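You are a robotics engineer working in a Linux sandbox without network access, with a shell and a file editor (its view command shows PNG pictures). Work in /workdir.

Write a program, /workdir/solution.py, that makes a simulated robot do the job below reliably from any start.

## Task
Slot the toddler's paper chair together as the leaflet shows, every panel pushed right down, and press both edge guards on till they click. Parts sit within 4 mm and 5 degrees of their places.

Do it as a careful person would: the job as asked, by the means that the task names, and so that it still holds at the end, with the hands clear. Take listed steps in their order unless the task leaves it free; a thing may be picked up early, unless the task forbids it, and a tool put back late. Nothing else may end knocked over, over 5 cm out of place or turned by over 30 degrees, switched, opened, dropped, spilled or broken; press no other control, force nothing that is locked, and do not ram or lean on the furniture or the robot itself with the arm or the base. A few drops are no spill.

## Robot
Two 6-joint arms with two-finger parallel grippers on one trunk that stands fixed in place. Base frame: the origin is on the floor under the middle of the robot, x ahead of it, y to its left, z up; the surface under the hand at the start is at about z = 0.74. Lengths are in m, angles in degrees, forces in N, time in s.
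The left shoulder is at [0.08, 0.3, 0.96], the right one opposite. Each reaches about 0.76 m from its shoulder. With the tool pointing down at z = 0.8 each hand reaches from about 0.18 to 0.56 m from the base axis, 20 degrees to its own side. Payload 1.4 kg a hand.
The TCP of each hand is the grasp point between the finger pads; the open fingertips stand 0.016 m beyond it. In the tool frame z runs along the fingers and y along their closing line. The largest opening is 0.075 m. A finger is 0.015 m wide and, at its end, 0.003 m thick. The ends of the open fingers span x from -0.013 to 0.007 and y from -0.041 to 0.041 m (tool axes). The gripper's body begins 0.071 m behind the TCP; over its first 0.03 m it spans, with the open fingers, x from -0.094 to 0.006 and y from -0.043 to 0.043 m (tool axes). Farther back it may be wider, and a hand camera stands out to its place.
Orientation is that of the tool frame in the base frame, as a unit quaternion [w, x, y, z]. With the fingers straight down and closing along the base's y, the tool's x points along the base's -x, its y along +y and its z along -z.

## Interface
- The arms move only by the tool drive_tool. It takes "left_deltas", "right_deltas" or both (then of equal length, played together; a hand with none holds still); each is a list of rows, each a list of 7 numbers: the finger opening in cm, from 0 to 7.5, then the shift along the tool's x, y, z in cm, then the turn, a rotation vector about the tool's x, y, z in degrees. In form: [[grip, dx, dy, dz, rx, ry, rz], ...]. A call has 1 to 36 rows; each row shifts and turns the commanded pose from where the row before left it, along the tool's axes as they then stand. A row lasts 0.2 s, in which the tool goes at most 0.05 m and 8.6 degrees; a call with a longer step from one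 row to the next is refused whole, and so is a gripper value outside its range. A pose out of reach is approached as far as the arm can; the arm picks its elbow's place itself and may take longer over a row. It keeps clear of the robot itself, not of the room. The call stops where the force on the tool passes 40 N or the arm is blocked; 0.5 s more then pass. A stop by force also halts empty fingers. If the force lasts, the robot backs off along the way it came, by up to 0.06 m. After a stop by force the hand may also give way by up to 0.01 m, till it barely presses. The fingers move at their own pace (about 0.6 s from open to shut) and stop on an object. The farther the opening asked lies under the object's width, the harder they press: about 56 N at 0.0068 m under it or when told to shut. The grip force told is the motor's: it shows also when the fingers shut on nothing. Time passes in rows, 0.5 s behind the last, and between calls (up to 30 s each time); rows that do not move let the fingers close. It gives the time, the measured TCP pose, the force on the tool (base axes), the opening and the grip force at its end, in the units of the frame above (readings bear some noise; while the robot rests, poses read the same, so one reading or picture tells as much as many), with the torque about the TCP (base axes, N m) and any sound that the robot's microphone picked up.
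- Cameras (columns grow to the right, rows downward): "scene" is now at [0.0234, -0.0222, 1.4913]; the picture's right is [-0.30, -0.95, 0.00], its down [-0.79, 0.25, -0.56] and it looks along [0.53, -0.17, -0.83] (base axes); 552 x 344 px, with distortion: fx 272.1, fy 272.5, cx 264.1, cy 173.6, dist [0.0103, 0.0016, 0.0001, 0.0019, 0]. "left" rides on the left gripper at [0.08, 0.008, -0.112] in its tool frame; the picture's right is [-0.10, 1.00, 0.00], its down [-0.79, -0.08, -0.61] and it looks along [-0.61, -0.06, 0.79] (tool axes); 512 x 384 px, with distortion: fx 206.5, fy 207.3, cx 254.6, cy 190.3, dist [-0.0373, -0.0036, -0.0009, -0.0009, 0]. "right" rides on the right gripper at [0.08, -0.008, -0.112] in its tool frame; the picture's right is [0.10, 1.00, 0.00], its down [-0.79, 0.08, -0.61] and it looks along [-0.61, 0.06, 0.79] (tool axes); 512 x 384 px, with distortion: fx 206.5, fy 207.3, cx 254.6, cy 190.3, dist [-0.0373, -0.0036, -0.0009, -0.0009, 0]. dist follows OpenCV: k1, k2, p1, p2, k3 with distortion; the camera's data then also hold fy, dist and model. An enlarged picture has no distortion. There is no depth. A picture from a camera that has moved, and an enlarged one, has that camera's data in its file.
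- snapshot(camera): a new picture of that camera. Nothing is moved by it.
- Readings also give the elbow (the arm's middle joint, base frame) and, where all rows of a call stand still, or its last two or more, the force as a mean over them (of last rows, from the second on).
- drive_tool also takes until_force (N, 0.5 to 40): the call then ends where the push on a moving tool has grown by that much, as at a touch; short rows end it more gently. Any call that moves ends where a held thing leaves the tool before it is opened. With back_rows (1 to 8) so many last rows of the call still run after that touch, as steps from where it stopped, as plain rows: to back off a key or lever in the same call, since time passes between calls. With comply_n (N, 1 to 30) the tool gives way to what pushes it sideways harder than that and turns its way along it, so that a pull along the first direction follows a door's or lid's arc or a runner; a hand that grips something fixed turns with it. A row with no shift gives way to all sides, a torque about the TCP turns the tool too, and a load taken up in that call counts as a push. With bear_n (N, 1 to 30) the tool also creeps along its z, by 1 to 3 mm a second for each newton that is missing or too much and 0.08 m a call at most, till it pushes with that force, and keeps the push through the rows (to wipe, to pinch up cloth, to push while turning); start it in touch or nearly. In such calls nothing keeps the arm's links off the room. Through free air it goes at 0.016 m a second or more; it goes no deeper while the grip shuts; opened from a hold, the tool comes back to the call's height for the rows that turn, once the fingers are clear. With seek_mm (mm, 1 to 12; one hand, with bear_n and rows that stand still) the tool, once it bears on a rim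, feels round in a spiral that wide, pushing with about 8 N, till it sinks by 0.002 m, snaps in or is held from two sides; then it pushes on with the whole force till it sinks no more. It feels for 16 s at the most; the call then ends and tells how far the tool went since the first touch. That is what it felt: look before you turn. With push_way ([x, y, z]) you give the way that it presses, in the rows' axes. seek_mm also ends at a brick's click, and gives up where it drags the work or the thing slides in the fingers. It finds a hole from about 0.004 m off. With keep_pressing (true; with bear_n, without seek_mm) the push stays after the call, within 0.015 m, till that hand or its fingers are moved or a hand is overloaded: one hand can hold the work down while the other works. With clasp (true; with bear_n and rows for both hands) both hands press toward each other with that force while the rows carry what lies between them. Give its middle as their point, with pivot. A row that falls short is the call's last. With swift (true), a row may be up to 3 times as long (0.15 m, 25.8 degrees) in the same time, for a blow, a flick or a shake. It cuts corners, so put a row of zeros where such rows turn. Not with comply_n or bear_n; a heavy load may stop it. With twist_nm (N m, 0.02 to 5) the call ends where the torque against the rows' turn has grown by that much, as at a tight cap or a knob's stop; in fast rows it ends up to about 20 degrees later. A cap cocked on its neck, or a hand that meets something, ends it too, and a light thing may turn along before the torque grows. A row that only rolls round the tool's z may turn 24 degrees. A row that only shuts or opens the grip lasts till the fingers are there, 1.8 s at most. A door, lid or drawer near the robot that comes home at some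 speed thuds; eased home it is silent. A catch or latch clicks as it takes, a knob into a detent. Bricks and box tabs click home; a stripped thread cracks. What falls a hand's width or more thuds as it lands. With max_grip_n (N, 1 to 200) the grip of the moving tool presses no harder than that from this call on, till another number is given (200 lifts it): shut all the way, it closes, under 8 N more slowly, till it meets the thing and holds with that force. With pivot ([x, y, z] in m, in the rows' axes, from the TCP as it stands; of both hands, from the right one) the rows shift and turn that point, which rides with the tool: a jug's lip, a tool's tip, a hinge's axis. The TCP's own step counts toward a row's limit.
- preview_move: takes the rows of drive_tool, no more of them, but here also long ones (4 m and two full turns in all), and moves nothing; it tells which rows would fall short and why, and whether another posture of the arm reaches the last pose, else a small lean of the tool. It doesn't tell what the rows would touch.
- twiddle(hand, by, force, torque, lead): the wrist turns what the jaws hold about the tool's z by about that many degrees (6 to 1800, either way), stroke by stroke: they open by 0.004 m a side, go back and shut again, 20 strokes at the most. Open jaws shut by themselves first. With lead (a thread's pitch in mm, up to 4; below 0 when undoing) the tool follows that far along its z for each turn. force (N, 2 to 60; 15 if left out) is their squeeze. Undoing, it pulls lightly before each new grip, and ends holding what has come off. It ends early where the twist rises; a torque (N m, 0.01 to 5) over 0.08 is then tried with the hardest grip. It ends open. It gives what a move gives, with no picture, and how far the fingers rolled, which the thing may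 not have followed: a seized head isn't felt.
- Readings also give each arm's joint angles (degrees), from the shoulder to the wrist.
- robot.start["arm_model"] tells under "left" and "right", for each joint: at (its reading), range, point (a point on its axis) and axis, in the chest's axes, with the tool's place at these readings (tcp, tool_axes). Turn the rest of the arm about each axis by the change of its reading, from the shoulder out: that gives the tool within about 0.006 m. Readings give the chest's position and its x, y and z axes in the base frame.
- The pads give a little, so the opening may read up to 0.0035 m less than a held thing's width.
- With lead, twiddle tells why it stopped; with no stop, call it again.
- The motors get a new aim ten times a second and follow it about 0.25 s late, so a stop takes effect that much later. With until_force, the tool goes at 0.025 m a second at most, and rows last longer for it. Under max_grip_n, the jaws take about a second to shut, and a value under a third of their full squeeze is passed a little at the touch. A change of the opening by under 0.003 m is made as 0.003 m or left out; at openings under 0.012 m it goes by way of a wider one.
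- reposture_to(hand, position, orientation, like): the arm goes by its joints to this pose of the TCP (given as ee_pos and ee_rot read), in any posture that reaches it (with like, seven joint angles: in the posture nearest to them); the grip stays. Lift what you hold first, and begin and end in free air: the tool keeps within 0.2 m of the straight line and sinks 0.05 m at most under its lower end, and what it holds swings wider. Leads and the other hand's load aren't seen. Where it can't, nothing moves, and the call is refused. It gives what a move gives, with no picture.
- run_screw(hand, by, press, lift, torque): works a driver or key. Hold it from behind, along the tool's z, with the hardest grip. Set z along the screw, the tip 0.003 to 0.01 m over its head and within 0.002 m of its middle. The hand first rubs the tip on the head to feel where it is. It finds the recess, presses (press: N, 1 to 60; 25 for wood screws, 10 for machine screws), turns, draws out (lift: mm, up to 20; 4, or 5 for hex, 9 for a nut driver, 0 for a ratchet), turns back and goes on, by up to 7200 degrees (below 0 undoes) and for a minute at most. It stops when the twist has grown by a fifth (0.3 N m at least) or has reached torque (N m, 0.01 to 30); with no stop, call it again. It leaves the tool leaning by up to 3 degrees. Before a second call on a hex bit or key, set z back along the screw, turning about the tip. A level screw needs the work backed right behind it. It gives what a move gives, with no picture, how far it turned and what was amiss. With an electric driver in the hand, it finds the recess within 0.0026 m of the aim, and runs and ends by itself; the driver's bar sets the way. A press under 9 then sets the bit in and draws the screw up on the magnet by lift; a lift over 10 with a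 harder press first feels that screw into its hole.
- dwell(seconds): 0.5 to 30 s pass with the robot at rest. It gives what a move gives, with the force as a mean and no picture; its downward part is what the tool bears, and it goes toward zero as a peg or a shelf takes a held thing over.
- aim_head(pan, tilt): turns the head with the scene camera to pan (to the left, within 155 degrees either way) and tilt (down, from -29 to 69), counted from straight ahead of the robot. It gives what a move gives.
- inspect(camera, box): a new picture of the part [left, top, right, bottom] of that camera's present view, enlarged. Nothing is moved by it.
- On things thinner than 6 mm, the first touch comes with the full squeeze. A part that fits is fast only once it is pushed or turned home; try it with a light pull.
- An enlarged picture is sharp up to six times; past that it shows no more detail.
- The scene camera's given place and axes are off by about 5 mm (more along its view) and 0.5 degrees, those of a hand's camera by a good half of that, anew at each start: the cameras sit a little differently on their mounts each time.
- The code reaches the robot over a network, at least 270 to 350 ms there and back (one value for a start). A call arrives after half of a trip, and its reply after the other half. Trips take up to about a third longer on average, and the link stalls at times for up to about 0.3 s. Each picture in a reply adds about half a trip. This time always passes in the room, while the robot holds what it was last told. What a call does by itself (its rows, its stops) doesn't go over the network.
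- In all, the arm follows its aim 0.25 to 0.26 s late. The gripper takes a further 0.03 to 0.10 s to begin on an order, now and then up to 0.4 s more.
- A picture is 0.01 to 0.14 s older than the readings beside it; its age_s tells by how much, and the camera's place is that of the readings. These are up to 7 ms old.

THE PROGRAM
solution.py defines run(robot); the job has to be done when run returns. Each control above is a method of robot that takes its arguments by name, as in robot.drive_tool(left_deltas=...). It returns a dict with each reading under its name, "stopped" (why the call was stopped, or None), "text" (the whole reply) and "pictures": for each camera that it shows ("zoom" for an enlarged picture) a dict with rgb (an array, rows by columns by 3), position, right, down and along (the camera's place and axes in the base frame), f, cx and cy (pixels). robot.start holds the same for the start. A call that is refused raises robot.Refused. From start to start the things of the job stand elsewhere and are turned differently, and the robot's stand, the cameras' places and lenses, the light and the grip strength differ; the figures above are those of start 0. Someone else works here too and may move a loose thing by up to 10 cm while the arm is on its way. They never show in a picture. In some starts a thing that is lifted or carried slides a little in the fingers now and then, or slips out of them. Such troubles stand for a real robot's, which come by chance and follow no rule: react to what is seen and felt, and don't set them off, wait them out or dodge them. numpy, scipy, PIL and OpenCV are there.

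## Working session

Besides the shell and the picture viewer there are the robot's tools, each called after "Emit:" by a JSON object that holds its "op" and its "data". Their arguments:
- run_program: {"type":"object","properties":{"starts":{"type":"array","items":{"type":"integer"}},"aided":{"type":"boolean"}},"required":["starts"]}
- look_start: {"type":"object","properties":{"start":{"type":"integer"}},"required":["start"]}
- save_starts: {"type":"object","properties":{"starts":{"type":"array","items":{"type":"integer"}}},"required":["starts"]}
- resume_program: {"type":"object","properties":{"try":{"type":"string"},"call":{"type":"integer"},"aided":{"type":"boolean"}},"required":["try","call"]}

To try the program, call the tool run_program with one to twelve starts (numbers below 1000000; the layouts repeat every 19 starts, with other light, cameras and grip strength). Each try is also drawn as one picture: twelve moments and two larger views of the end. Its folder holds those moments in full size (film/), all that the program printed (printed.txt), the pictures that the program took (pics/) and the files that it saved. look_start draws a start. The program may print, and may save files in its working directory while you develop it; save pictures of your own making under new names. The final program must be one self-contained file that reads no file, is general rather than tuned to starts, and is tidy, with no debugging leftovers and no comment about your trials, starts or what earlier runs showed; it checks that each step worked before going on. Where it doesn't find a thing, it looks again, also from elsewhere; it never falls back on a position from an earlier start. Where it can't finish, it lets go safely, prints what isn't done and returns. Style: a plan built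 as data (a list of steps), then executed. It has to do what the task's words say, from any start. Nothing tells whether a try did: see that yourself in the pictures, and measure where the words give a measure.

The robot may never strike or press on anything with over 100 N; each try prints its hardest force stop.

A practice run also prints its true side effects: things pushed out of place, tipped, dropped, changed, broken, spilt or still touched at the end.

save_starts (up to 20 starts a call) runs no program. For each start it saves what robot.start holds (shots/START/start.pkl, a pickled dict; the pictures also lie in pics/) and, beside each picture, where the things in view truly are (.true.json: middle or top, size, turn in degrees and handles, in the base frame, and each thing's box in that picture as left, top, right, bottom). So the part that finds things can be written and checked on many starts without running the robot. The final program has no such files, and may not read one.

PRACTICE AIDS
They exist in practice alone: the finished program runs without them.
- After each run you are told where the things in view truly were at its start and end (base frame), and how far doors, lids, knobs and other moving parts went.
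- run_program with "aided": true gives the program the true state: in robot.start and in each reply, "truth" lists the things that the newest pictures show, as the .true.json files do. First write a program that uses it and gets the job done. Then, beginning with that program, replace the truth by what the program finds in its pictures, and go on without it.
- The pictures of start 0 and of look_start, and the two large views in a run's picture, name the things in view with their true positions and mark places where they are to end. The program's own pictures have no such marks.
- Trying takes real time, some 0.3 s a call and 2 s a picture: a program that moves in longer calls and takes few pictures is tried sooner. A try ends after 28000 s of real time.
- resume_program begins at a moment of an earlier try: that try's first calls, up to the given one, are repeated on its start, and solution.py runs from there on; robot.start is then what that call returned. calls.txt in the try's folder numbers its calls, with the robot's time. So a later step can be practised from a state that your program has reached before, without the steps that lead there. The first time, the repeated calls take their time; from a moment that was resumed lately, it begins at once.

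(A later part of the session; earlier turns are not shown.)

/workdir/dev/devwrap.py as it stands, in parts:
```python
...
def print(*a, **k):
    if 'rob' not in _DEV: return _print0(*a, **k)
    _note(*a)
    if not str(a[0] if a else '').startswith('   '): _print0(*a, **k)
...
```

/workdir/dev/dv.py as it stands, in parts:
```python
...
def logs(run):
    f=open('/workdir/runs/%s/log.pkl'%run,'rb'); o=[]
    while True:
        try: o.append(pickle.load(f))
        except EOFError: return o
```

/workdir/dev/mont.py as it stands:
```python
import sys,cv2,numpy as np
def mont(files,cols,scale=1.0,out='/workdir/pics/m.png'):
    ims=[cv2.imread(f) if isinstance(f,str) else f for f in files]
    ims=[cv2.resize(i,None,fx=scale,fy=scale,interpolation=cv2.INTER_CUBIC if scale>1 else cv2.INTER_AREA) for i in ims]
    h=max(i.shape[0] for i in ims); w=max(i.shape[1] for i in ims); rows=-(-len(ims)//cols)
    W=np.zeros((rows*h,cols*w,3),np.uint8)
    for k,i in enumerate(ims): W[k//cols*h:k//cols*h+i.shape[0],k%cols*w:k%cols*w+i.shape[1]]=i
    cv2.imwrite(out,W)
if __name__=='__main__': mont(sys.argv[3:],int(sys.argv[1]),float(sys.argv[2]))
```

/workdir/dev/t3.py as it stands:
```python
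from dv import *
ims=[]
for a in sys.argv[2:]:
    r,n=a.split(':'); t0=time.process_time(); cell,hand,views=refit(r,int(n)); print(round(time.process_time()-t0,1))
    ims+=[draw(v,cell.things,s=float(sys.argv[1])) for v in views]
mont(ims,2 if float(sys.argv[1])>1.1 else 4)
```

Emit:
{"op": "run_program", "data": {"starts": [20,24,25,27], "aided": true}}

```text
start 20: the program ran to its end; ended at 315 s after 157 calls; force stops 0; side effects: none; picture: runs/011_start20/film.png
truly, at the start (base frame, m): toddler chair frame middle [0.572, -0.097, 0.912], turned -111.0 degrees; slotted cross bar middle [0.54, 0.154, 0.794], turned -3.0 degrees; slotted cross bar middle [0.538, 0.12, 0.794], turned -3.0 degrees; seat rib middle [0.586, 0.254, 0.784], turned -3.0 degrees; seat rib middle [0.584, 0.22, 0.784], turned -3.0 degrees; seat rib middle [0.582, 0.186, 0.784], turned -3.0 degrees; back slat middle [0.55, 0.324, 0.775], turned -3.0 degrees; back slat middle [0.548, 0.29, 0.775], turned -3.0 degrees; back slat middle [0.552, 0.358, 0.775], turned -3.0 degrees; seat channel middle [0.548, -0.308, 0.771], turned 2.0 degrees; seat channel middle [0.564, -0.415, 0.775], turned -1.0 degrees; seat channel middle [0.563, -0.487, 0.775], turned -1.0 degrees; seat channel middle [0.562, -0.559, 0.775], turned -1.0 degrees; edge guard middle [0.426, 0.259, 0.757], turned -93.0 degrees; edge guard middle [0.423, 0.211, 0.757], turned -93.0 degrees; panel stand middle [0.545, 0.239, 0.752], turned -93.0 degrees
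truly, at the end (base frame, m): toddler chair frame middle [0.572, -0.097, 0.912], turned -111.0 degrees; slotted cross bar middle [0.54, 0.154, 0.794], turned -3.0 degrees; slotted cross bar middle [0.538, 0.12, 0.794], turned -3.0 degrees; seat rib middle [0.566, -0.028, 0.775], turned -21.0 degrees; seat rib middle [0.541, -0.086, 0.775], turned -21.0 degrees; seat rib middle [0.582, 0.186, 0.784], turned -3.0 degrees; back slat middle [0.55, 0.324, 0.775], turned -3.0 degrees; back slat middle [0.548, 0.29, 0.775], turned -3.0 degrees; back slat middle [0.552, 0.358, 0.775], turned -3.0 degrees; seat channel middle [0.548, -0.308, 0.771], turned 2.0 degrees; seat channel middle [0.564, -0.415, 0.775], turned -1.0 degrees; seat channel middle [0.563, -0.487, 0.775], turned -1.0 degrees; seat channel middle [0.562, -0.559, 0.775], turned -1.0 degrees; edge guard middle [0.426, 0.259, 0.757], turned -93.0 degrees; edge guard middle [0.423, 0.211, 0.757], turned -93.0 degrees
frame: the right arm was stopped on its way: out of reach
frame: the right arm was stopped on its way: out of reach
frame: the right arm was stopped on its way: out of reach
gave up on the frame
rear bar: the left arm was stopped on its way: out of reach
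rear bar: the left arm was stopped on its way: out of reach
rear bar: the left arm was stopped on its way: out of reach
gave up on the rear bar
front bar: the front bar cannot be reached
front bar: the front bar cannot be reached
front bar: the front bar cannot be reached
gave up on the front bar
right rib: the right rib cannot be reached
right rib: the right rib cannot be reached
right rib: the right rib cannot be reached
gave up on the right rib
channel: the right arm was stopped on its way: out of reach
channel: the frame is not found
channel: the frame is not found
gave up on the channel
Traceback (most recent call last):
  File "solution.py", line 1835, in run
    try: carry_out(cell,PLAN[k])
         ~~~~~~~~~^^^^^^^^^^^^^^
  File "solution.py", line 1712, in carry_out
    return step.do(cell, cell.waiting(step.part), step.place)
           ~~~~~~~^^^^^^^^^^^^^^^^^^^^^^^^^^^^^^^^^^^^^^^^^^^
  File "solution.py", line 1279, in slot_in
    kind = KINDS[parts[0].shape]
                 ~~~~~^^^
IndexError: list index out of range

TRUE in place 0 worst 0.0 ; off: ['at rib [-30  62  35] 0 0', 'at rib [-33  -1  35] 0 0']

start 24: the program ran to its end; ended at 480 s after 346 calls; force stops 0; side effects: none; picture: runs/011_start24/film.png
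truly, at the start (base frame, m): toddler chair frame middle [0.481, 0.047, 0.912], turned -91.0 degrees; slotted cross bar middle [0.474, 0.299, 0.794], turned -14.0 degrees; slotted cross bar middle [0.466, 0.266, 0.794], turned -14.0 degrees; seat rib middle [0.537, 0.388, 0.784], turned -14.0 degrees; seat rib middle [0.529, 0.355, 0.784], turned -14.0 degrees; seat rib middle [0.521, 0.322, 0.784], turned -14.0 degrees; back slat middle [0.514, 0.464, 0.775], turned -14.0 degrees; back slat middle [0.506, 0.431, 0.775], turned -14.0 degrees; back slat middle [0.522, 0.497, 0.775], turned -14.0 degrees; seat channel middle [0.479, -0.132, 0.771], turned 5.0 degrees; seat channel middle [0.49, -0.249, 0.775], turned 0.0 degrees; seat channel middle [0.49, -0.321, 0.775], turned 0.0 degrees; seat channel middle [0.475, -0.438, 0.774], turned -22.0 degrees; edge guard middle [0.361, 0.424, 0.755], turned -159.0 degrees; edge guard middle [0.369, 0.375, 0.757], turned -104.0 degrees; seat board middle [0.49, -0.285, 0.744], turned -90.0 degrees
truly, at the end (base frame, m): toddler chair frame middle [0.481, 0.047, 0.912], turned -91.0 degrees; slotted cross bar middle [0.474, 0.299, 0.794], turned -14.0 degrees; slotted cross bar middle [0.466, 0.266, 0.794], turned -14.0 degrees; seat rib middle [0.537, 0.388, 0.784], turned -14.0 degrees; seat rib middle [0.529, 0.355, 0.784], turned -14.0 degrees; seat rib middle [0.521, 0.322, 0.784], turned -14.0 degrees; back slat middle [0.514, 0.464, 0.775], turned -14.0 degrees; back slat middle [0.506, 0.431, 0.775], turned -14.0 degrees; back slat middle [0.522, 0.497, 0.775], turned -14.0 degrees; seat channel middle [0.479, -0.132, 0.771], turned 5.0 degrees; seat channel middle [0.473, 0.047, 0.874], turned 89.0 degrees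; seat channel middle [0.424, 0.049, 0.874], turned 89.0 degrees; seat channel middle [0.373, 0.051, 0.874], turned 89.0 degrees; edge guard middle [0.361, 0.424, 0.755], turned -159.0 degrees; edge guard middle [0.369, 0.375, 0.757], turned -104.0 degrees
rear bar: the left arm was stopped on its way: out of reach
rear bar: the left arm was stopped on its way: out of reach
rear bar: the left arm was stopped on its way: out of reach
gave up on the rear bar
front bar: the left arm was stopped on its way: out of reach
front bar: the left arm was stopped on its way: out of reach
front bar: the left arm was stopped on its way: out of reach
gave up on the front bar
right rib: the left arm was stopped on its way: out of reach
right rib: the left arm was stopped on its way: out of reach
right rib: the left arm was stopped on its way: out of reach
gave up on the right rib
middle rib: the left arm was stopped on its way: out of reach
middle rib: the left arm was stopped on its way: out of reach
middle rib: the left arm was stopped on its way: out of reach
gave up on the middle rib
left rib: the left arm was stopped on its way: out of reach
left rib: the left arm was stopped on its way: out of reach
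left rib: the left arm was stopped on its way: out of reach
gave up on the left rib
channel: the right arm was stopped on its way: out of reach
channel: the right arm was stopped on its way: out of reach
channel: the right arm was stopped on its way: out of reach
gave up on the channel
channel: the right arm was stopped on its way: out of reach
channel: the right arm was stopped on its way: out of reach
channel: the right hand's camera does not show what it should
green slat: the left arm was stopped on its way: out of reach
green slat: the left arm was stopped on its way: out of reach
green slat: the left arm was stopped on its way: out of reach
gave up on the green slat
yellow slat: the left arm was stopped on its way: out of reach
yellow slat: a channel is not found
yellow slat: the left arm was stopped on its way: out of reach
gave up on the yellow slat
red slat: the left arm was stopped on its way: out of reach
red slat: the left arm was stopped on its way: out of reach
red slat: a channel is not found
gave up on the red slat
guard: a guard is not found
guard: a guard is not found
guard: a guard is not found
gave up on the guard
guard: a guard is not found
guard: a guard is not found
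guard: a guard is not found
gave up on the guard
TRUE in place 3 worst 2.2 ; off: [' guard [-127  375   15] 22 90']

start 25: the program ran to its end; ended at 962 s after 636 calls; force stops 0; side effects: tc slat2 is still touched; picture: runs/011_start25/film.png
truly, at the start (base frame, m): toddler chair frame middle [0.471, 0.028, 0.912], turned -87.0 degrees; slotted cross bar middle [0.447, 0.246, 0.794], turned 5.0 degrees; slotted cross bar middle [0.45, 0.212, 0.794], turned 5.0 degrees; seat rib middle [0.477, 0.351, 0.784], turned 5.0 degrees; seat rib middle [0.481, 0.317, 0.784], turned 5.0 degrees; seat rib middle [0.484, 0.283, 0.784], turned 5.0 degrees; back slat middle [0.431, 0.415, 0.775], turned 5.0 degrees; back slat middle [0.435, 0.381, 0.775], turned 5.0 degrees; back slat middle [0.428, 0.449, 0.775], turned 5.0 degrees; seat channel middle [0.41, -0.177, 0.771], turned 176.0 degrees; seat channel middle [0.456, -0.295, 0.775], turned -4.0 degrees; seat channel middle [0.451, -0.367, 0.775], turned -4.0 degrees; seat channel middle [0.446, -0.439, 0.775], turned -4.0 degrees; edge guard middle [0.319, 0.333, 0.757], turned -85.0 degrees; edge guard middle [0.323, 0.285, 0.757], turned -85.0 degrees; panel stand middle [0.439, 0.331, 0.752], turned -85.0 degrees
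truly, at the end (base frame, m): toddler chair frame middle [0.528, 0.024, 0.912], turned -76.0 degrees; slotted cross bar middle [0.423, -0.002, 0.849], turned -76.0 degrees; slotted cross bar middle [0.568, 0.035, 0.849], turned -76.0 degrees; seat rib middle [0.481, 0.074, 0.859], turned 15.0 degrees; seat rib middle [0.496, 0.016, 0.859], turned 14.0 degrees; seat rib middle [0.511, -0.041, 0.859], turned 14.0 degrees; back slat middle [0.608, 0.044, 0.936], turned -76.0 degrees; back slat middle [0.63, 0.05, 0.99], turned -76.0 degrees; back slat middle [0.199, -0.615, 1.001], turned -64.0 degrees; seat channel middle [0.473, 0.01, 0.874], turned -76.0 degrees; seat channel middle [0.521, 0.022, 0.874], turned 104.0 degrees; seat channel middle [0.424, -0.003, 0.874], turned 104.0 degrees; seat channel middle [0.446, -0.439, 0.775], turned -4.0 degrees; edge guard middle [0.319, 0.333, 0.757], turned -85.0 degrees; edge guard middle [0.323, 0.285, 0.757], turned -85.0 degrees; panel stand middle [0.439, 0.331, 0.752], turned -85.0 degrees
channel: the right arm was stopped on its way: out of reach
channel: the channel cannot be reached
channel: the channel cannot be reached
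gave up on the channel
channel: the right hand's camera does not show what it should
channel: the channel is not where it was
red slat: the red slat does not go into its slots
red slat: the red slat does not go into its slots
red slat: the red slat does not go into its slots
gave up on the red slat
TRUE in place 10 worst 1.8 ; off: ['k slat [-474 -540  261] 12 78']

start 27: the program crashed; ended at 505 s after 353 calls; force stops 0; side effects: tc slat0 is still touched; picture: runs/011_start27/film.png
truly, at the start (base frame, m): toddler chair frame middle [0.421, 0.05, 0.912], turned -86.0 degrees; slotted cross bar middle [0.384, 0.282, 0.794], turned 2.0 degrees; slotted cross bar middle [0.385, 0.248, 0.794], turned 2.0 degrees; seat rib middle [0.419, 0.386, 0.784], turned 2.0 degrees; seat rib middle [0.421, 0.352, 0.784], turned 2.0 degrees; seat rib middle [0.422, 0.318, 0.784], turned 2.0 degrees; back slat middle [0.376, 0.452, 0.775], turned 2.0 degrees; back slat middle [0.378, 0.418, 0.775], turned 2.0 degrees; back slat middle [0.375, 0.486, 0.775], turned 2.0 degrees; seat channel middle [0.391, -0.141, 0.775], turned 3.0 degrees; seat channel middle [0.395, -0.213, 0.775], turned 3.0 degrees; seat channel middle [0.399, -0.285, 0.775], turned 3.0 degrees; seat channel middle [0.403, -0.357, 0.775], turned 3.0 degrees; edge guard middle [0.26, 0.375, 0.757], turned -88.0 degrees; edge guard middle [0.262, 0.327, 0.757], turned -88.0 degrees; seat board middle [0.397, -0.249, 0.744], turned -87.0 degrees
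truly, at the end (base frame, m): toddler chair frame middle [0.424, 0.056, 0.912], turned -85.0 degrees; slotted cross bar middle [0.315, 0.047, 0.849], turned -85.0 degrees; seat rib middle [0.386, 0.112, 0.859], turned 5.0 degrees; seat rib middle [0.391, 0.053, 0.859], turned 5.0 degrees; seat rib middle [0.395, -0.007, 0.859], turned 4.0 degrees; back slat middle [0.193, -0.62, 1.016], turned -67.0 degrees; back slat middle [0.378, 0.417, 0.775], turned 3.0 degrees; back slat middle [0.375, 0.485, 0.775], turned 3.0 degrees; seat channel middle [0.391, -0.141, 0.775], turned 3.0 degrees; seat channel middle [0.466, 0.059, 0.874], turned 95.0 degrees; seat channel middle [0.416, 0.054, 0.874], turned 95.0 degrees; seat channel middle [0.366, 0.05, 0.874], turned 95.0 degrees; edge guard middle [0.26, 0.374, 0.757], turned -87.0 degrees; edge guard middle [0.262, 0.326, 0.757], turned -87.0 degrees; panel stand middle [0.38, 0.366, 0.752], turned -87.0 degrees; orange t-shirt middle [0.521, 0.768, 0.776], its own corners (two of the hem, then the upper outer ends) [[0.525, 0.689, 0.745], [0.517, 0.761, 0.745], [0.619, 0.817, 0.745], [0.444, 0.713, 0.745]], the middle of its top edge [0.543, 0.852, 0.749], 20% lying open
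channel: the channel cannot be reached
channel: the channel cannot be reached
channel: the channel cannot be reached
gave up on the channel
green slat: the green slat does not go into its slots
green slat: the right hand's camera does not show what it should
green slat: the right hand's camera does not show what it should
gave up on the green slat
Traceback (most recent call last):
  File "solution.py", line 1842, in run
    _rel(cell)
    ~~~~^^^^^^
  File "solution.py", line 1816, in _rel
    p = apply(F, t['centre']) * 1e3; d = min(np.linalg.norm(p - q) for q in places); a = (t['yaw'] - f['yaw'] + 45) % 90 - 45
                                                                                          ~^^^^^^^
KeyError: 'yaw'
```

```bash
cd /workdir/dev; cat > a.py <<'E'
from dv import *
for run in ('011_start20','011_start24','011_start25','011_start27'):
    c=0
    for n,name,k,r,cm in logs(run):
        if 'out of reach' in r.get('text',''):
            side='left' if 'left_deltas' in k else 'right'
            c+=1
            if c<5: print(run,n,len(k[side+'_deltas']),np.round(r[side+'_joint angles']),[l[50:330] for l in r['text'].split('\n') if 'out of reach' in l or 'measured' in l])
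E
python3 a.py
```

```text
011_start20 10 17 [ 8. 46.  0. 28. 89. 96. 23.] ['arm can: row 14 (row 14: joint 4 at its end (1 is at the shoulder); short by 0.042 m and 7.0 degrees)']
011_start20 19 17 [12. 46.  0. 34. 87. 94. 23.] ['arm can: row 15 (row 15: joint 4 at its end (1 is at the shoulder); short by 0.044 m and 7.0 degrees)']
011_start20 28 17 [10. 46.  0. 31. 88. 95. 23.] ['arm can: row 14 (row 14: joint 4 at its end (1 is at the shoulder); short by 0.021 m and 4.0 degrees)']
011_start20 30 17 [ 8. 42.  0. 46. 88. 90.  8.] ['rm can: row 17 (row 17: joint 4 at its end (1 is at the shoulder); short by 0.015 m and 4.0 degrees)']
011_start24 10 15 [-13.  42.   0.  45.  87.  90. -13.] ['rm can: row 14 (row 14: joint 4 at its end (1 is at the shoulder); short by 0.009 m and 3.0 degrees)']
011_start24 19 15 [-13.  42.   0.  43.  88.  90. -13.] ['rm can: row 14 (row 14: joint 4 at its end (1 is at the shoulder); short by 0.01 m and 3.0 degrees)']
011_start24 28 15 [-12.  42.   0.  46.  88.  90. -11.] ['rm can: row 15 (row 15: joint 4 at its end (1 is at the shoulder); short by 0.015 m and 4.0 degrees)']
011_start24 29 2 [-11.  42.   0.  48.  88.  90. -11.] ['rm can: row 2 (row 2: joint 4 at its end (1 is at the shoulder); short by 0.005 m and 2.0 degrees)']
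011_start25 175 11 [-11.  41.   0.  49.  88.  90. -10.] ['arm can: row 11 (row 11: joint 4 at its end (1 is at the shoulder); short by 0.007 m and 2.0 degrees)']
```

```bash
cd /workdir/runs; grep -v '^call.*force on the tool changed' 011_start27/notes.txt | sed -n '/#### 3/,$p' | cut -c1-175 | sed 's/  */ /g' | tail -90
```

```text
obs 67 l hand 0.8 -1.4 -0.2 -0.1 0.0 -0.1 | hold | all 0.77/702 0.83/680 part 0.67/75 0.87/144 | fr 0.3 0.4 -
obs 72 l hand 0.1 0.8 -0.2 0.0 -0.0 -0.1 | hold | all 0.76/677 0.84/623 part 0.62/109 0.89/129 | fr 0.0 0.0 -
obs 80 l hand 0.6 0.1 0.1 0.0 -0.0 -0.0 | hold 0.0 0.1 -0.6 0.1 0.2 0.0 | all 0.79/742 0.86/494 part 0.68/60 0.92/112 | fr -0.2 -0.1
obs 83 l hand -2.4 0.3 1.9 -1.0 -0.3 0.2 | hold -0.1 0.1 0.1 0.1 0.1 -0.0 | all 0.80/969 0.86/493 part 0.67/60 0.33/3 | fr 0.2 0.3 0
obs 90 l hand 0.8 -0.8 0.1 -0.0 -0.0 0.2 | hold 0.0 -0.1 -0.0 0.0 0.1 -0.0 | all 0.80/827 0.87/477 part 0.72/60 0.50/6 | fr 0.0 0.1 0
 lowered True [-1.2 -3.1 2.7 -0.9 -0.4 -0.3] [0.2, 1.4, -0.3]
== checkpoint 3 call 95 clock 141.6 08:04:40
 #### 4 middle rib
 grip 12 -25 10
obs 98 l hand 0.2 -0.5 0.2 0.1 0.1 -0.1 | hold | all 0.80/645 0.85/609 part 0.69/96 0.87/143 | fr 0.2 -0.7 
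obs 108 l hand 0.2 -0.2 0.2 -0.0 0.0 0.0 | hold -0.7 -0.1 -0.1 0.1 -0.1 -0.0 | all 0.80/673 0.86/457 part 0.59/70 0.89/114 | fr -0.3 -0.0
obs 111 l hand -0.5 0.4 -0.6 0.1 -0.1 -0.2 | hold 0.0 0.2 -0.0 -0.0 -0.0 0.0 | all 0.81/1107 0.82/867 part 0.62/71 0.75/20 | fr 0.8 0.3 -
obs 117 l hand 0.2 -0.3 0.1 0.0 0.1 0.1 | hold 0.0 0.1 0.1 0.0 0.0 -0.0 | all 0.79/1006 0.82/849 part 0.61/70 0.52/23 | fr 0.1 0.0 -
 lowered True [-2.7 -1.1 -0.4 -0.6 -0.1 -0.3] [-0.5, 0.1, 0.0]
== checkpoint 4 call 121 clock 179.4 08:07:28
 #### 5 left rib
 grip 12 -25 5
obs 124 l hand 0.4 0.4 0.1 0.1 -0.0 -0.1 | hold | all 0.84/540 0.85/540 part 0.65/83 0.87/150 | fr -1.0 -0.3
obs 128 l hand -0.5 -1.0 -0.2 0.0 -0.1 0.2 | hold | all 0.82/512 0.84/492 part 0.65/91 0.91/134 | fr -0.1 0.0 
obs 135 l hand 0.9 0.4 0.3 -0.1 0.1 -0.2 | hold 0.4 -0.5 0.7 0.1 0.1 0.1 | all 0.84/566 0.85/295 part 0.64/66 0.95/118 | fr -0.3 0.3 
obs 138 l hand 0.9 -0.7 0.2 0.0 -0.1 0.1 | hold -0.2 0.2 -0.1 -0.0 0.1 0.0 | all 0.80/1274 0.80/1059 part 0.66/65 0.84/43 | fr 0.5 0.0 -
obs 143 l hand -0.6 0.4 -0.0 0.0 -0.0 -0.0 | hold 0.1 -0.0 -0.0 -0.0 0.0 -0.0 | all 0.81/1135 0.79/1071 part 0.65/65 0.95/42 | fr -0.0 -0.0
 lowered True [-2. -1.2 0.2 -0.8 -0.2 -0.2] [-0.5, -0.1, -0.1]
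== checkpoint 5 call 149 clock 217.9 08:10:16
 #### 6 channel
obs 153 r hand -10.2 3.2 0.3 -0.9 -3.3 1.1 | hold | all 0.79/818 0.86/942 part 0.00/0 0.00/0 | fr -0.3 -0.1
 grip 12 -15 45
obs 156 r hand -1.2 -0.9 -6.4 -0.1 -0.4 0.2 | hold | all 0.85/584 0.83/739 part 1.00/50 0.93/122 | fr -0.0 0.0 
obs 160 r hand 0.5 -0.4 0.0 -0.0 0.0 0.0 | hold | all 0.89/444 0.82/697 part 0.98/53 0.96/97 | fr -0.0 -0.0
obs 166 r hand -0.2 1.4 0.0 -0.1 0.0 -0.2 | hold 0.1 1.6 -0.4 -0.4 -0.4 0.1 | all 0.78/416 0.83/596 part 0.75/36 0.97/99 | fr -0.1 0.0 
obs 170 r hand 2.4 2.0 5.6 -0.2 0.3 -0.6 | hold -1.7 1.3 1.7 -0.0 0.7 -0.5 | all 0.78/127 0.79/1111 part 0.97/37 0.95/125 | fr -0.1 0.1 
obs 175 r hand -0.1 1.8 -2.0 0.3 0.6 0.5 | hold 2.6 -1.0 -2.8 -0.1 -0.4 0.1 | all 0.72/183 0.79/1062 part 1.00/37 0.97/120 | fr 0.0 0.0 0
 lowered False [ 0. 0.1 19.7 0. -0.2 0. ] [0.9, 0.4, 0.6]
obs 181 r hand -0.7 0.6 1.3 -0.1 -0.0 -0.4 | hold -0.7 0.8 1.7 -0.0 0.2 0.0 | all 0.71/193 0.79/983 part 1.00/37 0.97/113 | fr 0.1 -0.2 
 lowered False [ 0.5 0.6 18.5 0.2 -0.4 -0.1] [1.3, 0.7, 0.3]
obs 189 r hand 0.8 0.2 -0.6 0.1 -0.1 0.2 | hold | all 0.80/480 0.81/1100 part 0.00/0 0.00/0 | fr 0.1 0.0 0
 seated 0.93 [-0.2 -0. 0.3 -0.1 -0.2 -0. ]
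== checkpoint 6 call 189 clock 277.5 08:14:45
 #### 7 channel
 grip 12 0 35
obs 192 r hand -0.0 -0.7 0.9 -0.2 0.1 0.2 | hold | all 0.93/402 0.91/537 part 1.00/52 0.97/137 | fr -0.1 -0.1
obs 196 r hand 0.5 0.1 -0.0 -0.0 0.0 0.0 | hold | all 0.90/374 0.90/527 part 1.00/54 0.96/133 | fr -0.0 0.0 
obs 202 r hand -0.7 -2.2 -0.4 0.1 0.1 0.1 | hold 1.0 0.9 0.5 -0.1 -0.1 0.0 | all 0.94/324 0.87/355 part 0.87/45 0.91/126 | fr -0.0 0.1 
obs 205 r hand -0.8 -0.3 0.5 -0.2 0.0 0.5 | hold 0.3 1.3 0.4 0.0 0.1 -0.0 | all 0.78/320 0.80/855 part 0.95/44 0.97/111 | fr 0.1 -0.1 
obs 209 r hand -0.9 1.0 0.6 -0.2 0.0 -0.2 | hold -0.7 0.3 0.2 -0.1 0.1 -0.0 | all 0.70/287 0.80/831 part 0.93/43 0.98/112 | fr 0.0 -0.0 
 lowered False [ 0.1 0.8 17.5 -0. -0.2 0.1] [1.0, 0.0, 1.0]
obs 215 r hand 0.1 -0.0 -0.2 0.2 0.2 0.2 | hold | all 0.79/578 0.80/892 part 0.00/0 0.00/0 | fr 0.1 -0.1 
 seated 0.95 [-0.3 0.2 0.4 -0.2 0.1 -0. ]
== checkpoint 7 call 215 clock 314.5 08:17:29
 #### 8 channel
 grip 12 0 25
obs 218 r hand -0.4 0.3 1.1 -0.2 0.0 -0.0 | hold | all 0.89/278 0.95/298 part 0.98/52 0.96/150 | fr -0.2 0.3 
obs 222 r hand 0.0 -0.9 0.0 0.1 0.0 0.1 | hold | all 0.95/216 0.93/292 part 1.00/54 0.96/148 | fr -0.0 0.0 
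obs 228 r hand 0.1 -0.8 -0.6 -0.0 0.1 -0.0 | hold 1.5 1.0 -0.7 -0.1 0.1 -0.2 | all 0.87/287 1.00/50 part 0.94/52 0.97/136 | fr 0.4 0.2 0
obs 231 r hand -0.4 0.1 0.4 -0.1 0.1 0.3 | hold 0.6 2.1 1.0 -0.4 0.0 0.1 | all 0.82/251 0.80/667 part 0.85/48 0.88/102 | fr -0.3 -0.6
obs 237 r hand -1.1 1.4 0.6 -0.0 0.1 -0.1 | hold -0.6 -0.5 -0.0 -0.0 -0.3 -0.0 | all 0.84/299 0.78/659 part 0.80/49 0.88/102 | fr 0.1 0.1 0
 lowered False [ 0.1 1.1 17.7 -0.1 -0.4 0.1] [1.3, 0.7, 1.5]
obs 246 r hand 0.2 -0.1 0.7 0.1 0.0 0.0 | hold | all 0.82/621 0.76/708 part 0.00/0 0.00/0 | fr 0.1 -0.2 
 seated 0.88 [-0.4 0.1 0.3 -0.1 0.1 -0. ]
== checkpoint 8 call 246 clock 355.0 08:20:56
 #### 9 channel
channel: the channel cannot be reached
channel: the channel cannot be reached
channel: the channel cannot be reached
gave up on the channel
== checkpoint 9 call 256 clock 364.4 08:22:02
 #### 10 green slat
 edge grip 10.5 [ 0. -0.003 0.001] [ 0. 0.98 -0.17]
obs 259 l hand -0.1 -2.8 -0.2 0.4 -0.3 -0.1 | hold | all 0.78/658 0.84/553 part 0.89/80 0.96/94 | fr -0.1 -0.8
obs 264 l hand -0.2 -0.7 0.1 0.1 -0.0 0.1 | hold | all 0.78/565 0.85/529 part 0.82/77 0.95/84 | fr -0.2 -0.1
obs 270 l hand 0.1 0.1 -0.4 -0.1 -0.0 -0.0 | hold -0.3 0.1 -0.0 0.1 0.3 0.3 | all 0.79/633 0.81/345 part 0.79/24 0.83/102 | fr 0.1 0.7 -
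obs 273 l hand 0.9 0.7 -0.1 -0.2 0.0 0.1 | hold 0.4 0.4 0.6 -0.0 -0.1 -0.2 | all 0.82/927 0.81/640 part 0.54/24 0.83/87 | fr 0.1 0.3 0
obs 276 r hand -0.3 1.6 0.6 -0.3 -0.3 -0.0 | hold | all 0.84/399 0.78/522 part 0.98/61 0.85/88 | fr -0.2 0.0 
obs 280 r hand 0.4 -0.6 0.1 0.1 0.0 -0.1 | hold | all 0.84/378 0.79/470 part 1.00/61 0.84/81 | fr -0.1 0.1 
obs 289 r hand 0.3 -1.0 0.6 -0.0 -0.0 -0.1 | hold 0.1 1.5 0.7 -0.0 -0.0 -0.3 | all 0.87/236 0.81/625 part 0.86/35 0.83/87 | fr 0.1 -0.2 
obs 292 r hand -1.0 -1.4 -3.2 -0.2 -0.3 -0.6 | hold -1.6 -0.1 0.2 0.0 -0.3 -0.0 | all 0.88/95 0.80/692 part 0.94/35 0.87/78 | fr 0.0 -0.0 
obs 296 r hand -0.1 -0.5 -0.5 0.1 0.1 0.1 | hold 0.5 -0.4 0.3 -0.0 -0.1 -0.1 | all 0.94/49 0.80/604 part 0.92/36 0.85/80 | fr -0.2 0.0 
 lowered False [-0.3 -0.4 23.1 -0.3 0.1 0.1] [-0.9, -1.0, 0.3]
obs 303 r hand -0.6 0.2 -0.0 0.0 0.1 -0.0 | hold 0.8 -0.3 -0.7 -0.1 0.2 0.0 | all 0.95/55 0.80/574 part 0.89/37 0.88/77 | fr 0.1 -0.1 
 lowered False [-0.9 0.4 23.9 -0.1 0.2 0.1] [-0.8, -0.4, 0.6]
 lowered False [ 4.2 -0.5 23.9 -0.2 0.1 -0.1] [0.0, 0.0, 0.7]
 lowered False [-3.6 0.6 27.1 -0.1 0.9 -0.4] [-1.9, -2.0, -0.8]
 lowered False [ 7.1 0.8 28.1 0.4 0.7 -0.2] [-0.1, 0.5, 1.3]
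 lowered False [-7.6 0.7 26.6 0.1 0.7 -0.2] [0.5, -0.3, 2.2]
green slat: the green slat does not go into its slots
obs 346 r hand 0.0 0.0 0.0 0.0 0.0 0.0 | hold 0.0 0.0 0.0 0.0 0.0 0.0 | all 0.00/0 0.00/0 part 0.94/35 0.00/0 | fr -0.0 -0.0
green slat: the right hand's camera does not show what it should
obs 352 r hand 0.0 0.0 0.0 0.0 0.0 0.0 | hold 0.0 0.0 0.0 0.0 0.0 0.0 | all 0.00/0 0.00/0 part 0.92/36 0.00/0 | fr -0.0 -0.0
green slat: the right hand's camera does not show what it should
gave up on the green slat
```

```bash
cd /workdir/runs; grep -v '^call.*force on the tool changed' 011_start25/notes.txt | sed -n '/#### 6/,$p' | sed 's/  */ /g; s/-0\.0/0/g; s/ 0\.0/ 0/g' | cut -c1-150 | grep -v '^obs.*l hand' | awk 'NR<=75' 
```

```text
 #### 6 channel
channel: the right arm was stopped on its way: out of reach
obs 186 r hand -9.7 -5.9 1.7 -1.6 -1.5 -0.1 | hold | all 0.78/658 0.91/571 part 00/0 00/0 | fr -0.2 -0.2
channel: the channel cannot be reached
channel: the channel cannot be reached
gave up on the channel
== checkpoint 6 call 194 clock 292.1 08:17:07
 #### 7 channel
 grip 7 -30 60
obs 197 r hand -1.0 -0.7 -2.2 -0.5 -0.6 0.5 | hold | all 0.85/410 0.87/480 part 0.98/47 0.95/110 | fr -0.3 -0.3
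obs 200 r hand -0.3 -0.2 0.1 -0.1 -0.1 0.1 | hold | all 0.85/386 0.86/507 part 0.98/42 0.94/108 | fr -0.1 0 
obs 206 r hand 0 0 0 0 0 0 | hold 0 0 0 0 0 0 | all 1.00/12 0.83/345 part 0.78/81 0.96/96 | fr 0 0 
channel: the right hand's camera does not show what it should
obs 217 r hand -5.3 13.0 3.7 -0.4 0.5 0.2 | hold -4.7 3.0 2.3 -0.5 -0.1 0 | all 0.87/127 0.75/828 part 0.73/82 0.94/126 | fr -0.2 -0.2
obs 224 r hand 0.1 1.4 1.3 -0.2 -0.1 0 | hold 0.5 0 -0.5 0 0 0.1 | all 0.88/81 0.74/841 part 0.67/82 0.97/120 | fr 0 -0.1 
 lowered False [-0.6 0.7 12.9 0.1 -0.1 -0.2] [-1.5, -0.6, 0.2]
obs 233 r hand 0.1 0.9 0 0.2 -0.1 0 | hold | all 0.70/447 0.78/976 part 00/0 00/0 | fr -0.3 -0.1
 seated 0.96 [-0.3 -0. -0. -0.2 -0. -0. ]
== checkpoint 7 call 233 clock 354.5 08:21:35
 #### 8 channel
 grip 12 -60 55
obs 236 r hand -0.9 -1.6 -2.0 0 -1.1 -0.3 | hold | all 0.89/462 0.82/582 part 0.88/58 0.89/37 | fr 0.4 0 -
obs 239 r hand 0.6 0.3 0.2 -0.1 0 -0.2 | hold | all 0.92/448 0.84/578 part 1.00/49 1.00/26 | fr 0.1 0.1 -
obs 245 r hand 0.2 -0.3 -0.8 0.1 -0.1 0 | hold 7.3 6.8 1.3 -0.4 3.2 1.9 | all 0.86/383 0.84/680 part 0.50/108 0.27/56 | fr 0.1 -0.1 
obs 248 r hand -0.6 0.6 0.9 -0.2 -0.1 0.2 | hold -10.8 0.4 -3.9 -2.8 -5.6 2.3 | all 0.75/327 0.73/780 part 0.56/106 0.50/118 | fr 0 0 
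obs 254 r hand 0.6 -0.4 -0.3 0.1 -0.1 -0.1 | hold 3.5 -5.3 2.5 -2.7 2.2 5.3 | all 0.72/338 0.74/801 part 0.74/108 0.91/123 | fr 0 0 
obs 261 r hand 1.5 -0.7 -0.7 0.1 -0.1 0.1 | hold -1.1 -1.0 -1.9 0.2 -0.2 -0.2 | all 0.70/298 0.73/799 part 0.77/108 0.95/124 | fr 0 0 
 lowered False [-0. 1.1 14.6 -0.5 -0.2 -0.5] [1.8, 0.4, 1.6]
obs 271 r hand -0.9 0.6 0.9 -0.1 0.1 -0.2 | hold | all 0.70/418 0.74/851 part 00/0 00/0 | fr 3.0 -0.4 
 seated 0.94 [-0.1 0.3 -0.4 -0.3 0.2 0. ]
== checkpoint 8 call 271 clock 411.3 08:25:54
 #### 9 channel
 grip 12 0 25
obs 274 r hand 0.6 0.2 1.1 -0.5 -0.3 -0.1 | hold | all 0.89/303 0.88/348 part 0.98/52 0.96/151 | fr -0.2 0.4 
obs 278 r hand 0.1 -1.6 0.6 0.1 -0.1 0.2 | hold | all 0.78/259 0.59/338 part 0.44/54 0.22/147 | fr 0 0.1 
channel: the channel is not where it was
 grip 12 0 25
obs 288 r hand 0.9 2.2 -0.5 0.2 0.1 -0.1 | hold | all 0.86/352 0.88/447 part 1.00/53 0.97/138 | fr 0 -0.1
obs 291 r hand -0.2 0.2 -0.2 0 -0.1 0 | hold | all 0.87/328 0.86/425 part 1.00/54 0.96/129 | fr 0 0.1 
obs 298 r hand 0.5 -0.4 -0.8 -0.1 0.1 0 | hold -0.5 2.6 -1.0 -0.4 0.3 0 | all 0.82/387 0.82/325 part 0.94/51 0.94/115 | fr 0 0
obs 301 r hand -0.6 3.1 2.9 -0.3 0.4 0.4 | hold -0.8 1.2 0.7 -0.4 0 0 | all 0.78/325 0.78/524 part 0.96/47 0.89/106 | fr 0.3 -0.2 
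obs 306 r hand -0.5 0.4 -0.1 -0.1 -0.2 -0.1 | hold -0.1 0.1 0 0 -0.2 0.2 | all 0.72/307 0.78/513 part 0.96/46 0.89/104 | fr -0.1 -0.1
 lowered False [ 0.6 0.2 10.2 -0.3 -0.2 -0.3] [0.1, 1.3, 1.6]
obs 312 r hand 0.2 0.1 1.2 0.3 0 -0.1 | hold | all 0.80/455 0.73/561 part 00/0 00/0 | fr 0.9 -0.2 
 seated 0.94 [-0. 0.1 -0.2 -0.1 -0.1 -0. ]
== checkpoint 9 call 312 clock 472.2 08:29:23
 #### 10 green slat
 edge grip 11.0 [ 0. 003 001] [ 0. 0.98 -0.17]
obs 334 r hand 2.9 1.7 3.7 0.5 0 0.8 | hold | all 0.80/427 0.75/338 part 0.98/59 0.86/72 | fr -0.1 -0.1
obs 338 r hand 0.7 -0.6 0.1 0 0.2 0 | hold | all 0.83/340 0.73/267 part 0.98/58 0.90/67 | fr -0.1 0 
obs 349 r hand 0.1 -0.8 -0.1 0 -0.1 -0.1 | hold 0.4 2.5 -0.5 -0.1 -0.1 -0.6 | all 0.83/248 0.77/571 part 0.97/34 0.80/88 | fr 0.4 0 
obs 352 r hand 4.7 -0.1 -3.2 -0.4 0.9 0.2 | hold -0.1 0 0.3 0.1 0 -0.1 | all 0.66/184 0.82/698 part 1.00/34 0.84/73 | fr -0.1 0 
obs 359 r hand -0.5 -1.5 1.1 0.2 -0.3 -0.1 | hold 0.1 -0.5 -0.5 -0.1 0 0 | all 0.65/148 0.78/636 part 1.00/34 0.82/73 | fr -0.2 0
 lowered False [ 2.3 -1. 16.5 0. -0. -0.4] [-0.1, 0.4, 0.4]
obs 367 r hand -1.3 -1.0 1.8 -0.1 -0.2 -0.1 | hold | all 0.84/174 0.78/621 part 00/0 00/0 | fr 0 -0.1 
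 seated 0.9 [ 0.3 0.1 0. -0.1 0. -0. ]
== checkpoint 10 call 367 clock 556.2 08:33:48
 #### 11 yellow slat
 edge grip 12.0 [ 0. 003 001] [ 0. 0.98 -0.17]
obs 390 r hand -1.5 -0.4 0.9 0 0 0 | hold | all 0.78/407 0.84/294 part 0.95/58 0.95/95 | fr 0 -0.1 
obs 394 r hand 0.9 0.1 0.2 -0.1 0.1 -0.1 | hold | all 0.80/378 0.82/268 part 0.95/58 0.96/91 | fr 0 0
obs 405 r hand 0 -0.4 -0.3 0.1 -0.1 0 | hold -0.7 1.9 0.3 0 -0.3 0 | all 0.80/272 0.80/439 part 0.97/36 0.89/85 | fr -0.2 0.2 
obs 408 r hand -2.3 -2.6 2.9 0.1 -0.9 -0.5 | hold -0.9 0.3 -0.7 0 0.2 -0.1 | all 0.75/176 0.82/834 part 1.00/34 0.97/71 | fr -0.5 0
obs 415 r hand -0.6 -1.2 1.5 0.4 -0.1 0 | hold -0.1 -0.1 -0.3 -0.3 -0.1 0 | all 0.76/165 0.82/811 part 1.00/34 0.97/71 | fr -0.1 0 
 lowered False [ 2.2 0.2 23.7 1. 0.1 -0.3] [-0.6, -0.3, 0.1]
obs 422 r hand 1.4 1.0 -0.5 0 0.1 0 | hold 0.2 0.3 0.7 -0.2 -0.2 0 | all 0.70/182 0.81/745 part 1.00/34 0.85/73 | fr 0.1 -0.1 
 lowered False [ 1.8 0.8 21.9 1.3 0.4 -0.3] [-0.1, 1.0, 0.7]
obs 432 r hand -0.4 1.0 -0.8 -0.2 0 0.2 | hold | all 0.80/293 0.84/787 part 00/0 00/0 | fr 0.1 -0.3 
 seated 0.95 [ 0.2 -0.1 -0. -0.1 -0. -0. ]
== checkpoint 11 call 432 clock 651.9 08:39:22
 #### 12 red slat
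 edge grip 12.0 [ 0. 003 001] [ 0. 0.98 -0.17]
obs 455 r hand 0.9 1.0 0.5 0.1 -0.1 0.1 | hold | all 0.81/426 0.91/317 part 0.90/59 0.97/99 | fr 0.2 -0.1 
obs 462 r hand -0.1 -0.6 -0.1 0 0.1 -0.1 | hold | all 0.81/385 0.90/279 part 0.93/58 0.92/91 | fr 0 0.1 
obs 472 r hand 0.4 0 -0.3 0 0 -0.1 | hold 0.3 2.2 0.2 0.2 -0.2 0 | all 0.84/271 0.86/491 part 0.85/34 0.85/82 | fr -0.2 0.1 
```

View /workdir/runs/011_start25/film.png

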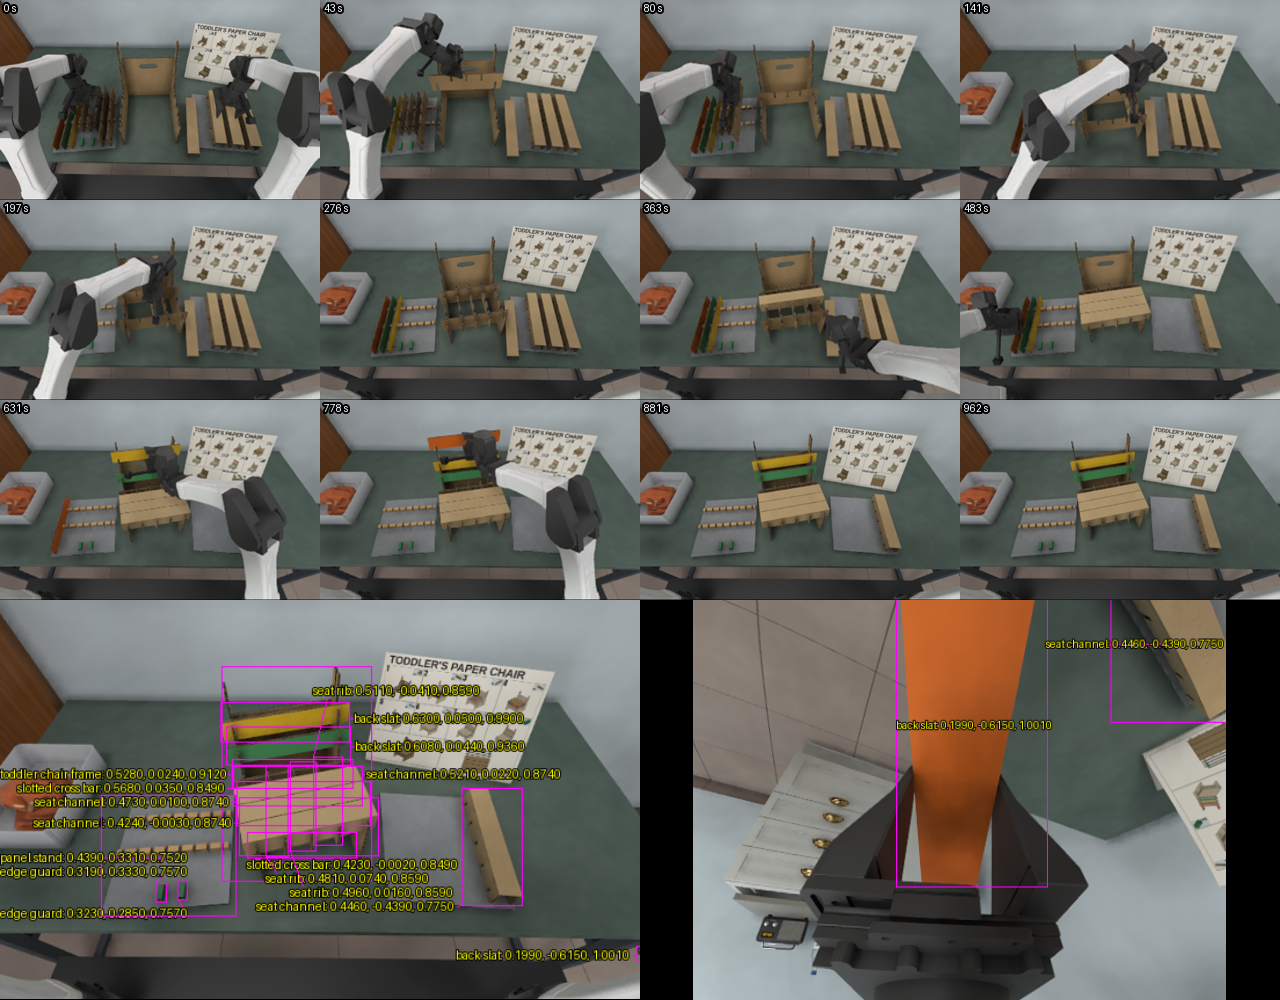

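```bash
cd /workdir/runs; grep -v '^call.*force on the tool changed' 011_start25/notes.txt | sed -n '/#### 2/,/#### 5/p' | sed 's/  */ /g; s/-0\.0 /0 /g; s/ 0\.0 / 0 /g' | cut -c1-150; cat 011_start25/printed.txt | head -3; cd ../dev; python3 t3.py 1 011_start25:278 011_start25:245
```

```text
 #### 2 front bar
 grip 12 -16 20
obs 38 l hand 0.5 -1.9 -5.3 0.3 -0.1 -0.3 | hold | all 0.64/941 0.79/842 part 0.76/75 0.76/134 | fr 0.2 0 -
obs 42 l hand 0.3 -0.9 -0.7 0 0.1 0 | hold | all 0.67/833 0.78/772 part 0.77/77 0.86/124 | fr 0.1 0 
obs 50 l hand 0.3 0.9 0.8 -0.2 -0.1 -0.1 | hold -0.7 0.2 0 0 -0.5 -0.1 | all 0.66/944 0.79/667 part 0.60/45 0.82/84 | fr 0 0 
obs 53 l hand 3.8 2.3 -0.1 -0.7 0.6 0.1 | hold -0.4 0 0.1 -0.3 0.4 -0.3 | all 0.76/541 0.86/333 part 0.53/30 0.90/142 | fr -0.8 0.1 
obs 60 l hand 0.2 -0.1 -0.4 0 0 0.1 | hold 0.3 -0.4 0.3 0 0 0.1 | all 0.76/464 0.84/331 part 0.42/31 0.95/148 | fr 0.1 0 -
 lowered True [ 2.2 2.8 44. 0.6 -0.4 1.1] [0.3, 0.1, -0.7]
obs 64 l hand 1.8 1.5 0.7 -0.1 0 -0.1 | hold 0.3 -0.4 -0.2 -0.1 0.4 0.1 | all 0.73/362 0.83/322 part 0.52/29 0.96/124 | fr 0.4 -2.2 
 lowered True [ 4.1 4.6 0.1 1. -0.2 1.3] [-0.6, 0.1, -0.7]
== checkpoint 2 call 71 clock 115.5 08:03:22
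 #### 3 right rib
 grip 12 -25 40
obs 74 l hand 0.7 -2.2 -2.7 0.2 -0.1 -0.3 | hold | all 0.72/628 0.79/505 part 0.63/59 0.90/83 | fr 4.5 -3.5 
obs 78 l hand -0.6 -0.5 -0.3 0 -0.1 -0.1 | hold | all 0.69/613 0.77/518 part 0.57/75 0.85/89 | fr 0.1 0 -
obs 84 l hand 1.3 1.3 0.2 -0.2 0.1 -0.2 | hold -0.1 -0.1 0.3 0.1 0.1 0 | all 0.71/558 0.77/386 part 0.47/55 0.78/49 | fr -0.1 0.1 
obs 87 l hand -2.8 1.8 2.6 -1.1 -0.4 0.6 | hold 0.2 0.1 0 0.1 0 0 | all 0.77/598 0.90/255 part 0.63/59 0.94/33 | fr -0.5 0 
obs 94 l hand 0.5 -0.3 -0.3 -0.1 0 0.2 | hold 0.1 -0.1 0 0 0 0 | all 0.76/592 0.88/226 part 0.62/61 0.95/22 | fr -0.1 0.1 
 lowered False [ 9.5 -7.2 1.2 -0.7 -2.7 1. ] [-2.4, 0.2, 8.7]
== checkpoint 3 call 99 clock 159.5 08:06:42
 #### 4 middle rib
 grip 12 -25 25
obs 102 l hand 0.6 -0.8 0.1 0 0.0 -0.1 | hold | all 0.77/636 0.79/647 part 0.72/54 0.85/136 | fr 8.3 -4.4 
obs 106 l hand -0.4 -1.3 0.1 0 0.1 0.1 | hold | all 0.74/640 0.80/604 part 0.62/93 0.90/116 | fr 0 0 
obs 113 l hand 0.6 0.4 0.6 0 0.0 0 | hold -0.2 0.2 -0.4 -0.1 0.3 -0.2 | all 0.79/594 0.78/458 part 0.67/60 0.89/92 | fr -0.5 0 
obs 116 l hand 1.4 -1.6 -2.2 0.1 -0.3 0.1 | hold -0.1 -0.3 0 0.0 0.1 0 | all 0.67/903 0.81/519 part 0.67/60 0.75/16 | fr 1.1 -0.2 
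obs 121 l hand -1.0 1.1 0.3 0 0 -0.2 | hold -0.2 -0.3 0 0 0.1 0 | all 0.65/834 0.78/536 part 0.62/61 0.65/17 | fr -0.1 -0.1
 lowered True [ 0. -2.6 33.7 -0.6 -0.9 0.3] [-0.4, -0.1, -0.4]
obs 127 l hand 0 0.2 0.4 -0.1 -0.1 -0.1 | hold -0.1 0 0.0 0 0.1 0 | all 0.64/625 0.77/435 part 0.67/61 0.80/15 | fr 1.7 -0.3 
 lowered False [ 4. -4.2 -2.2 -1.5 -2.5 0.6] [-0.8, 1.1, 9.1]
== checkpoint 4 call 135 clock 211.8 08:10:58
 #### 5 left rib
channel: the right arm was stopped on its way: out of reach
channel: the channel cannot be reached
channel: the channel cannot be reached
011_start25 278 0.1 -1.6 0.6 0.1 -0.1 0.2 [array([  0.78, 259.  ]), array([  0.59, 338.  ])]
0.8
011_start25 245 0.2 -0.3 -0.8 0.1 -0.1 0.0 [array([  0.86, 383.  ]), array([  0.84, 680.  ])]
0.8
```

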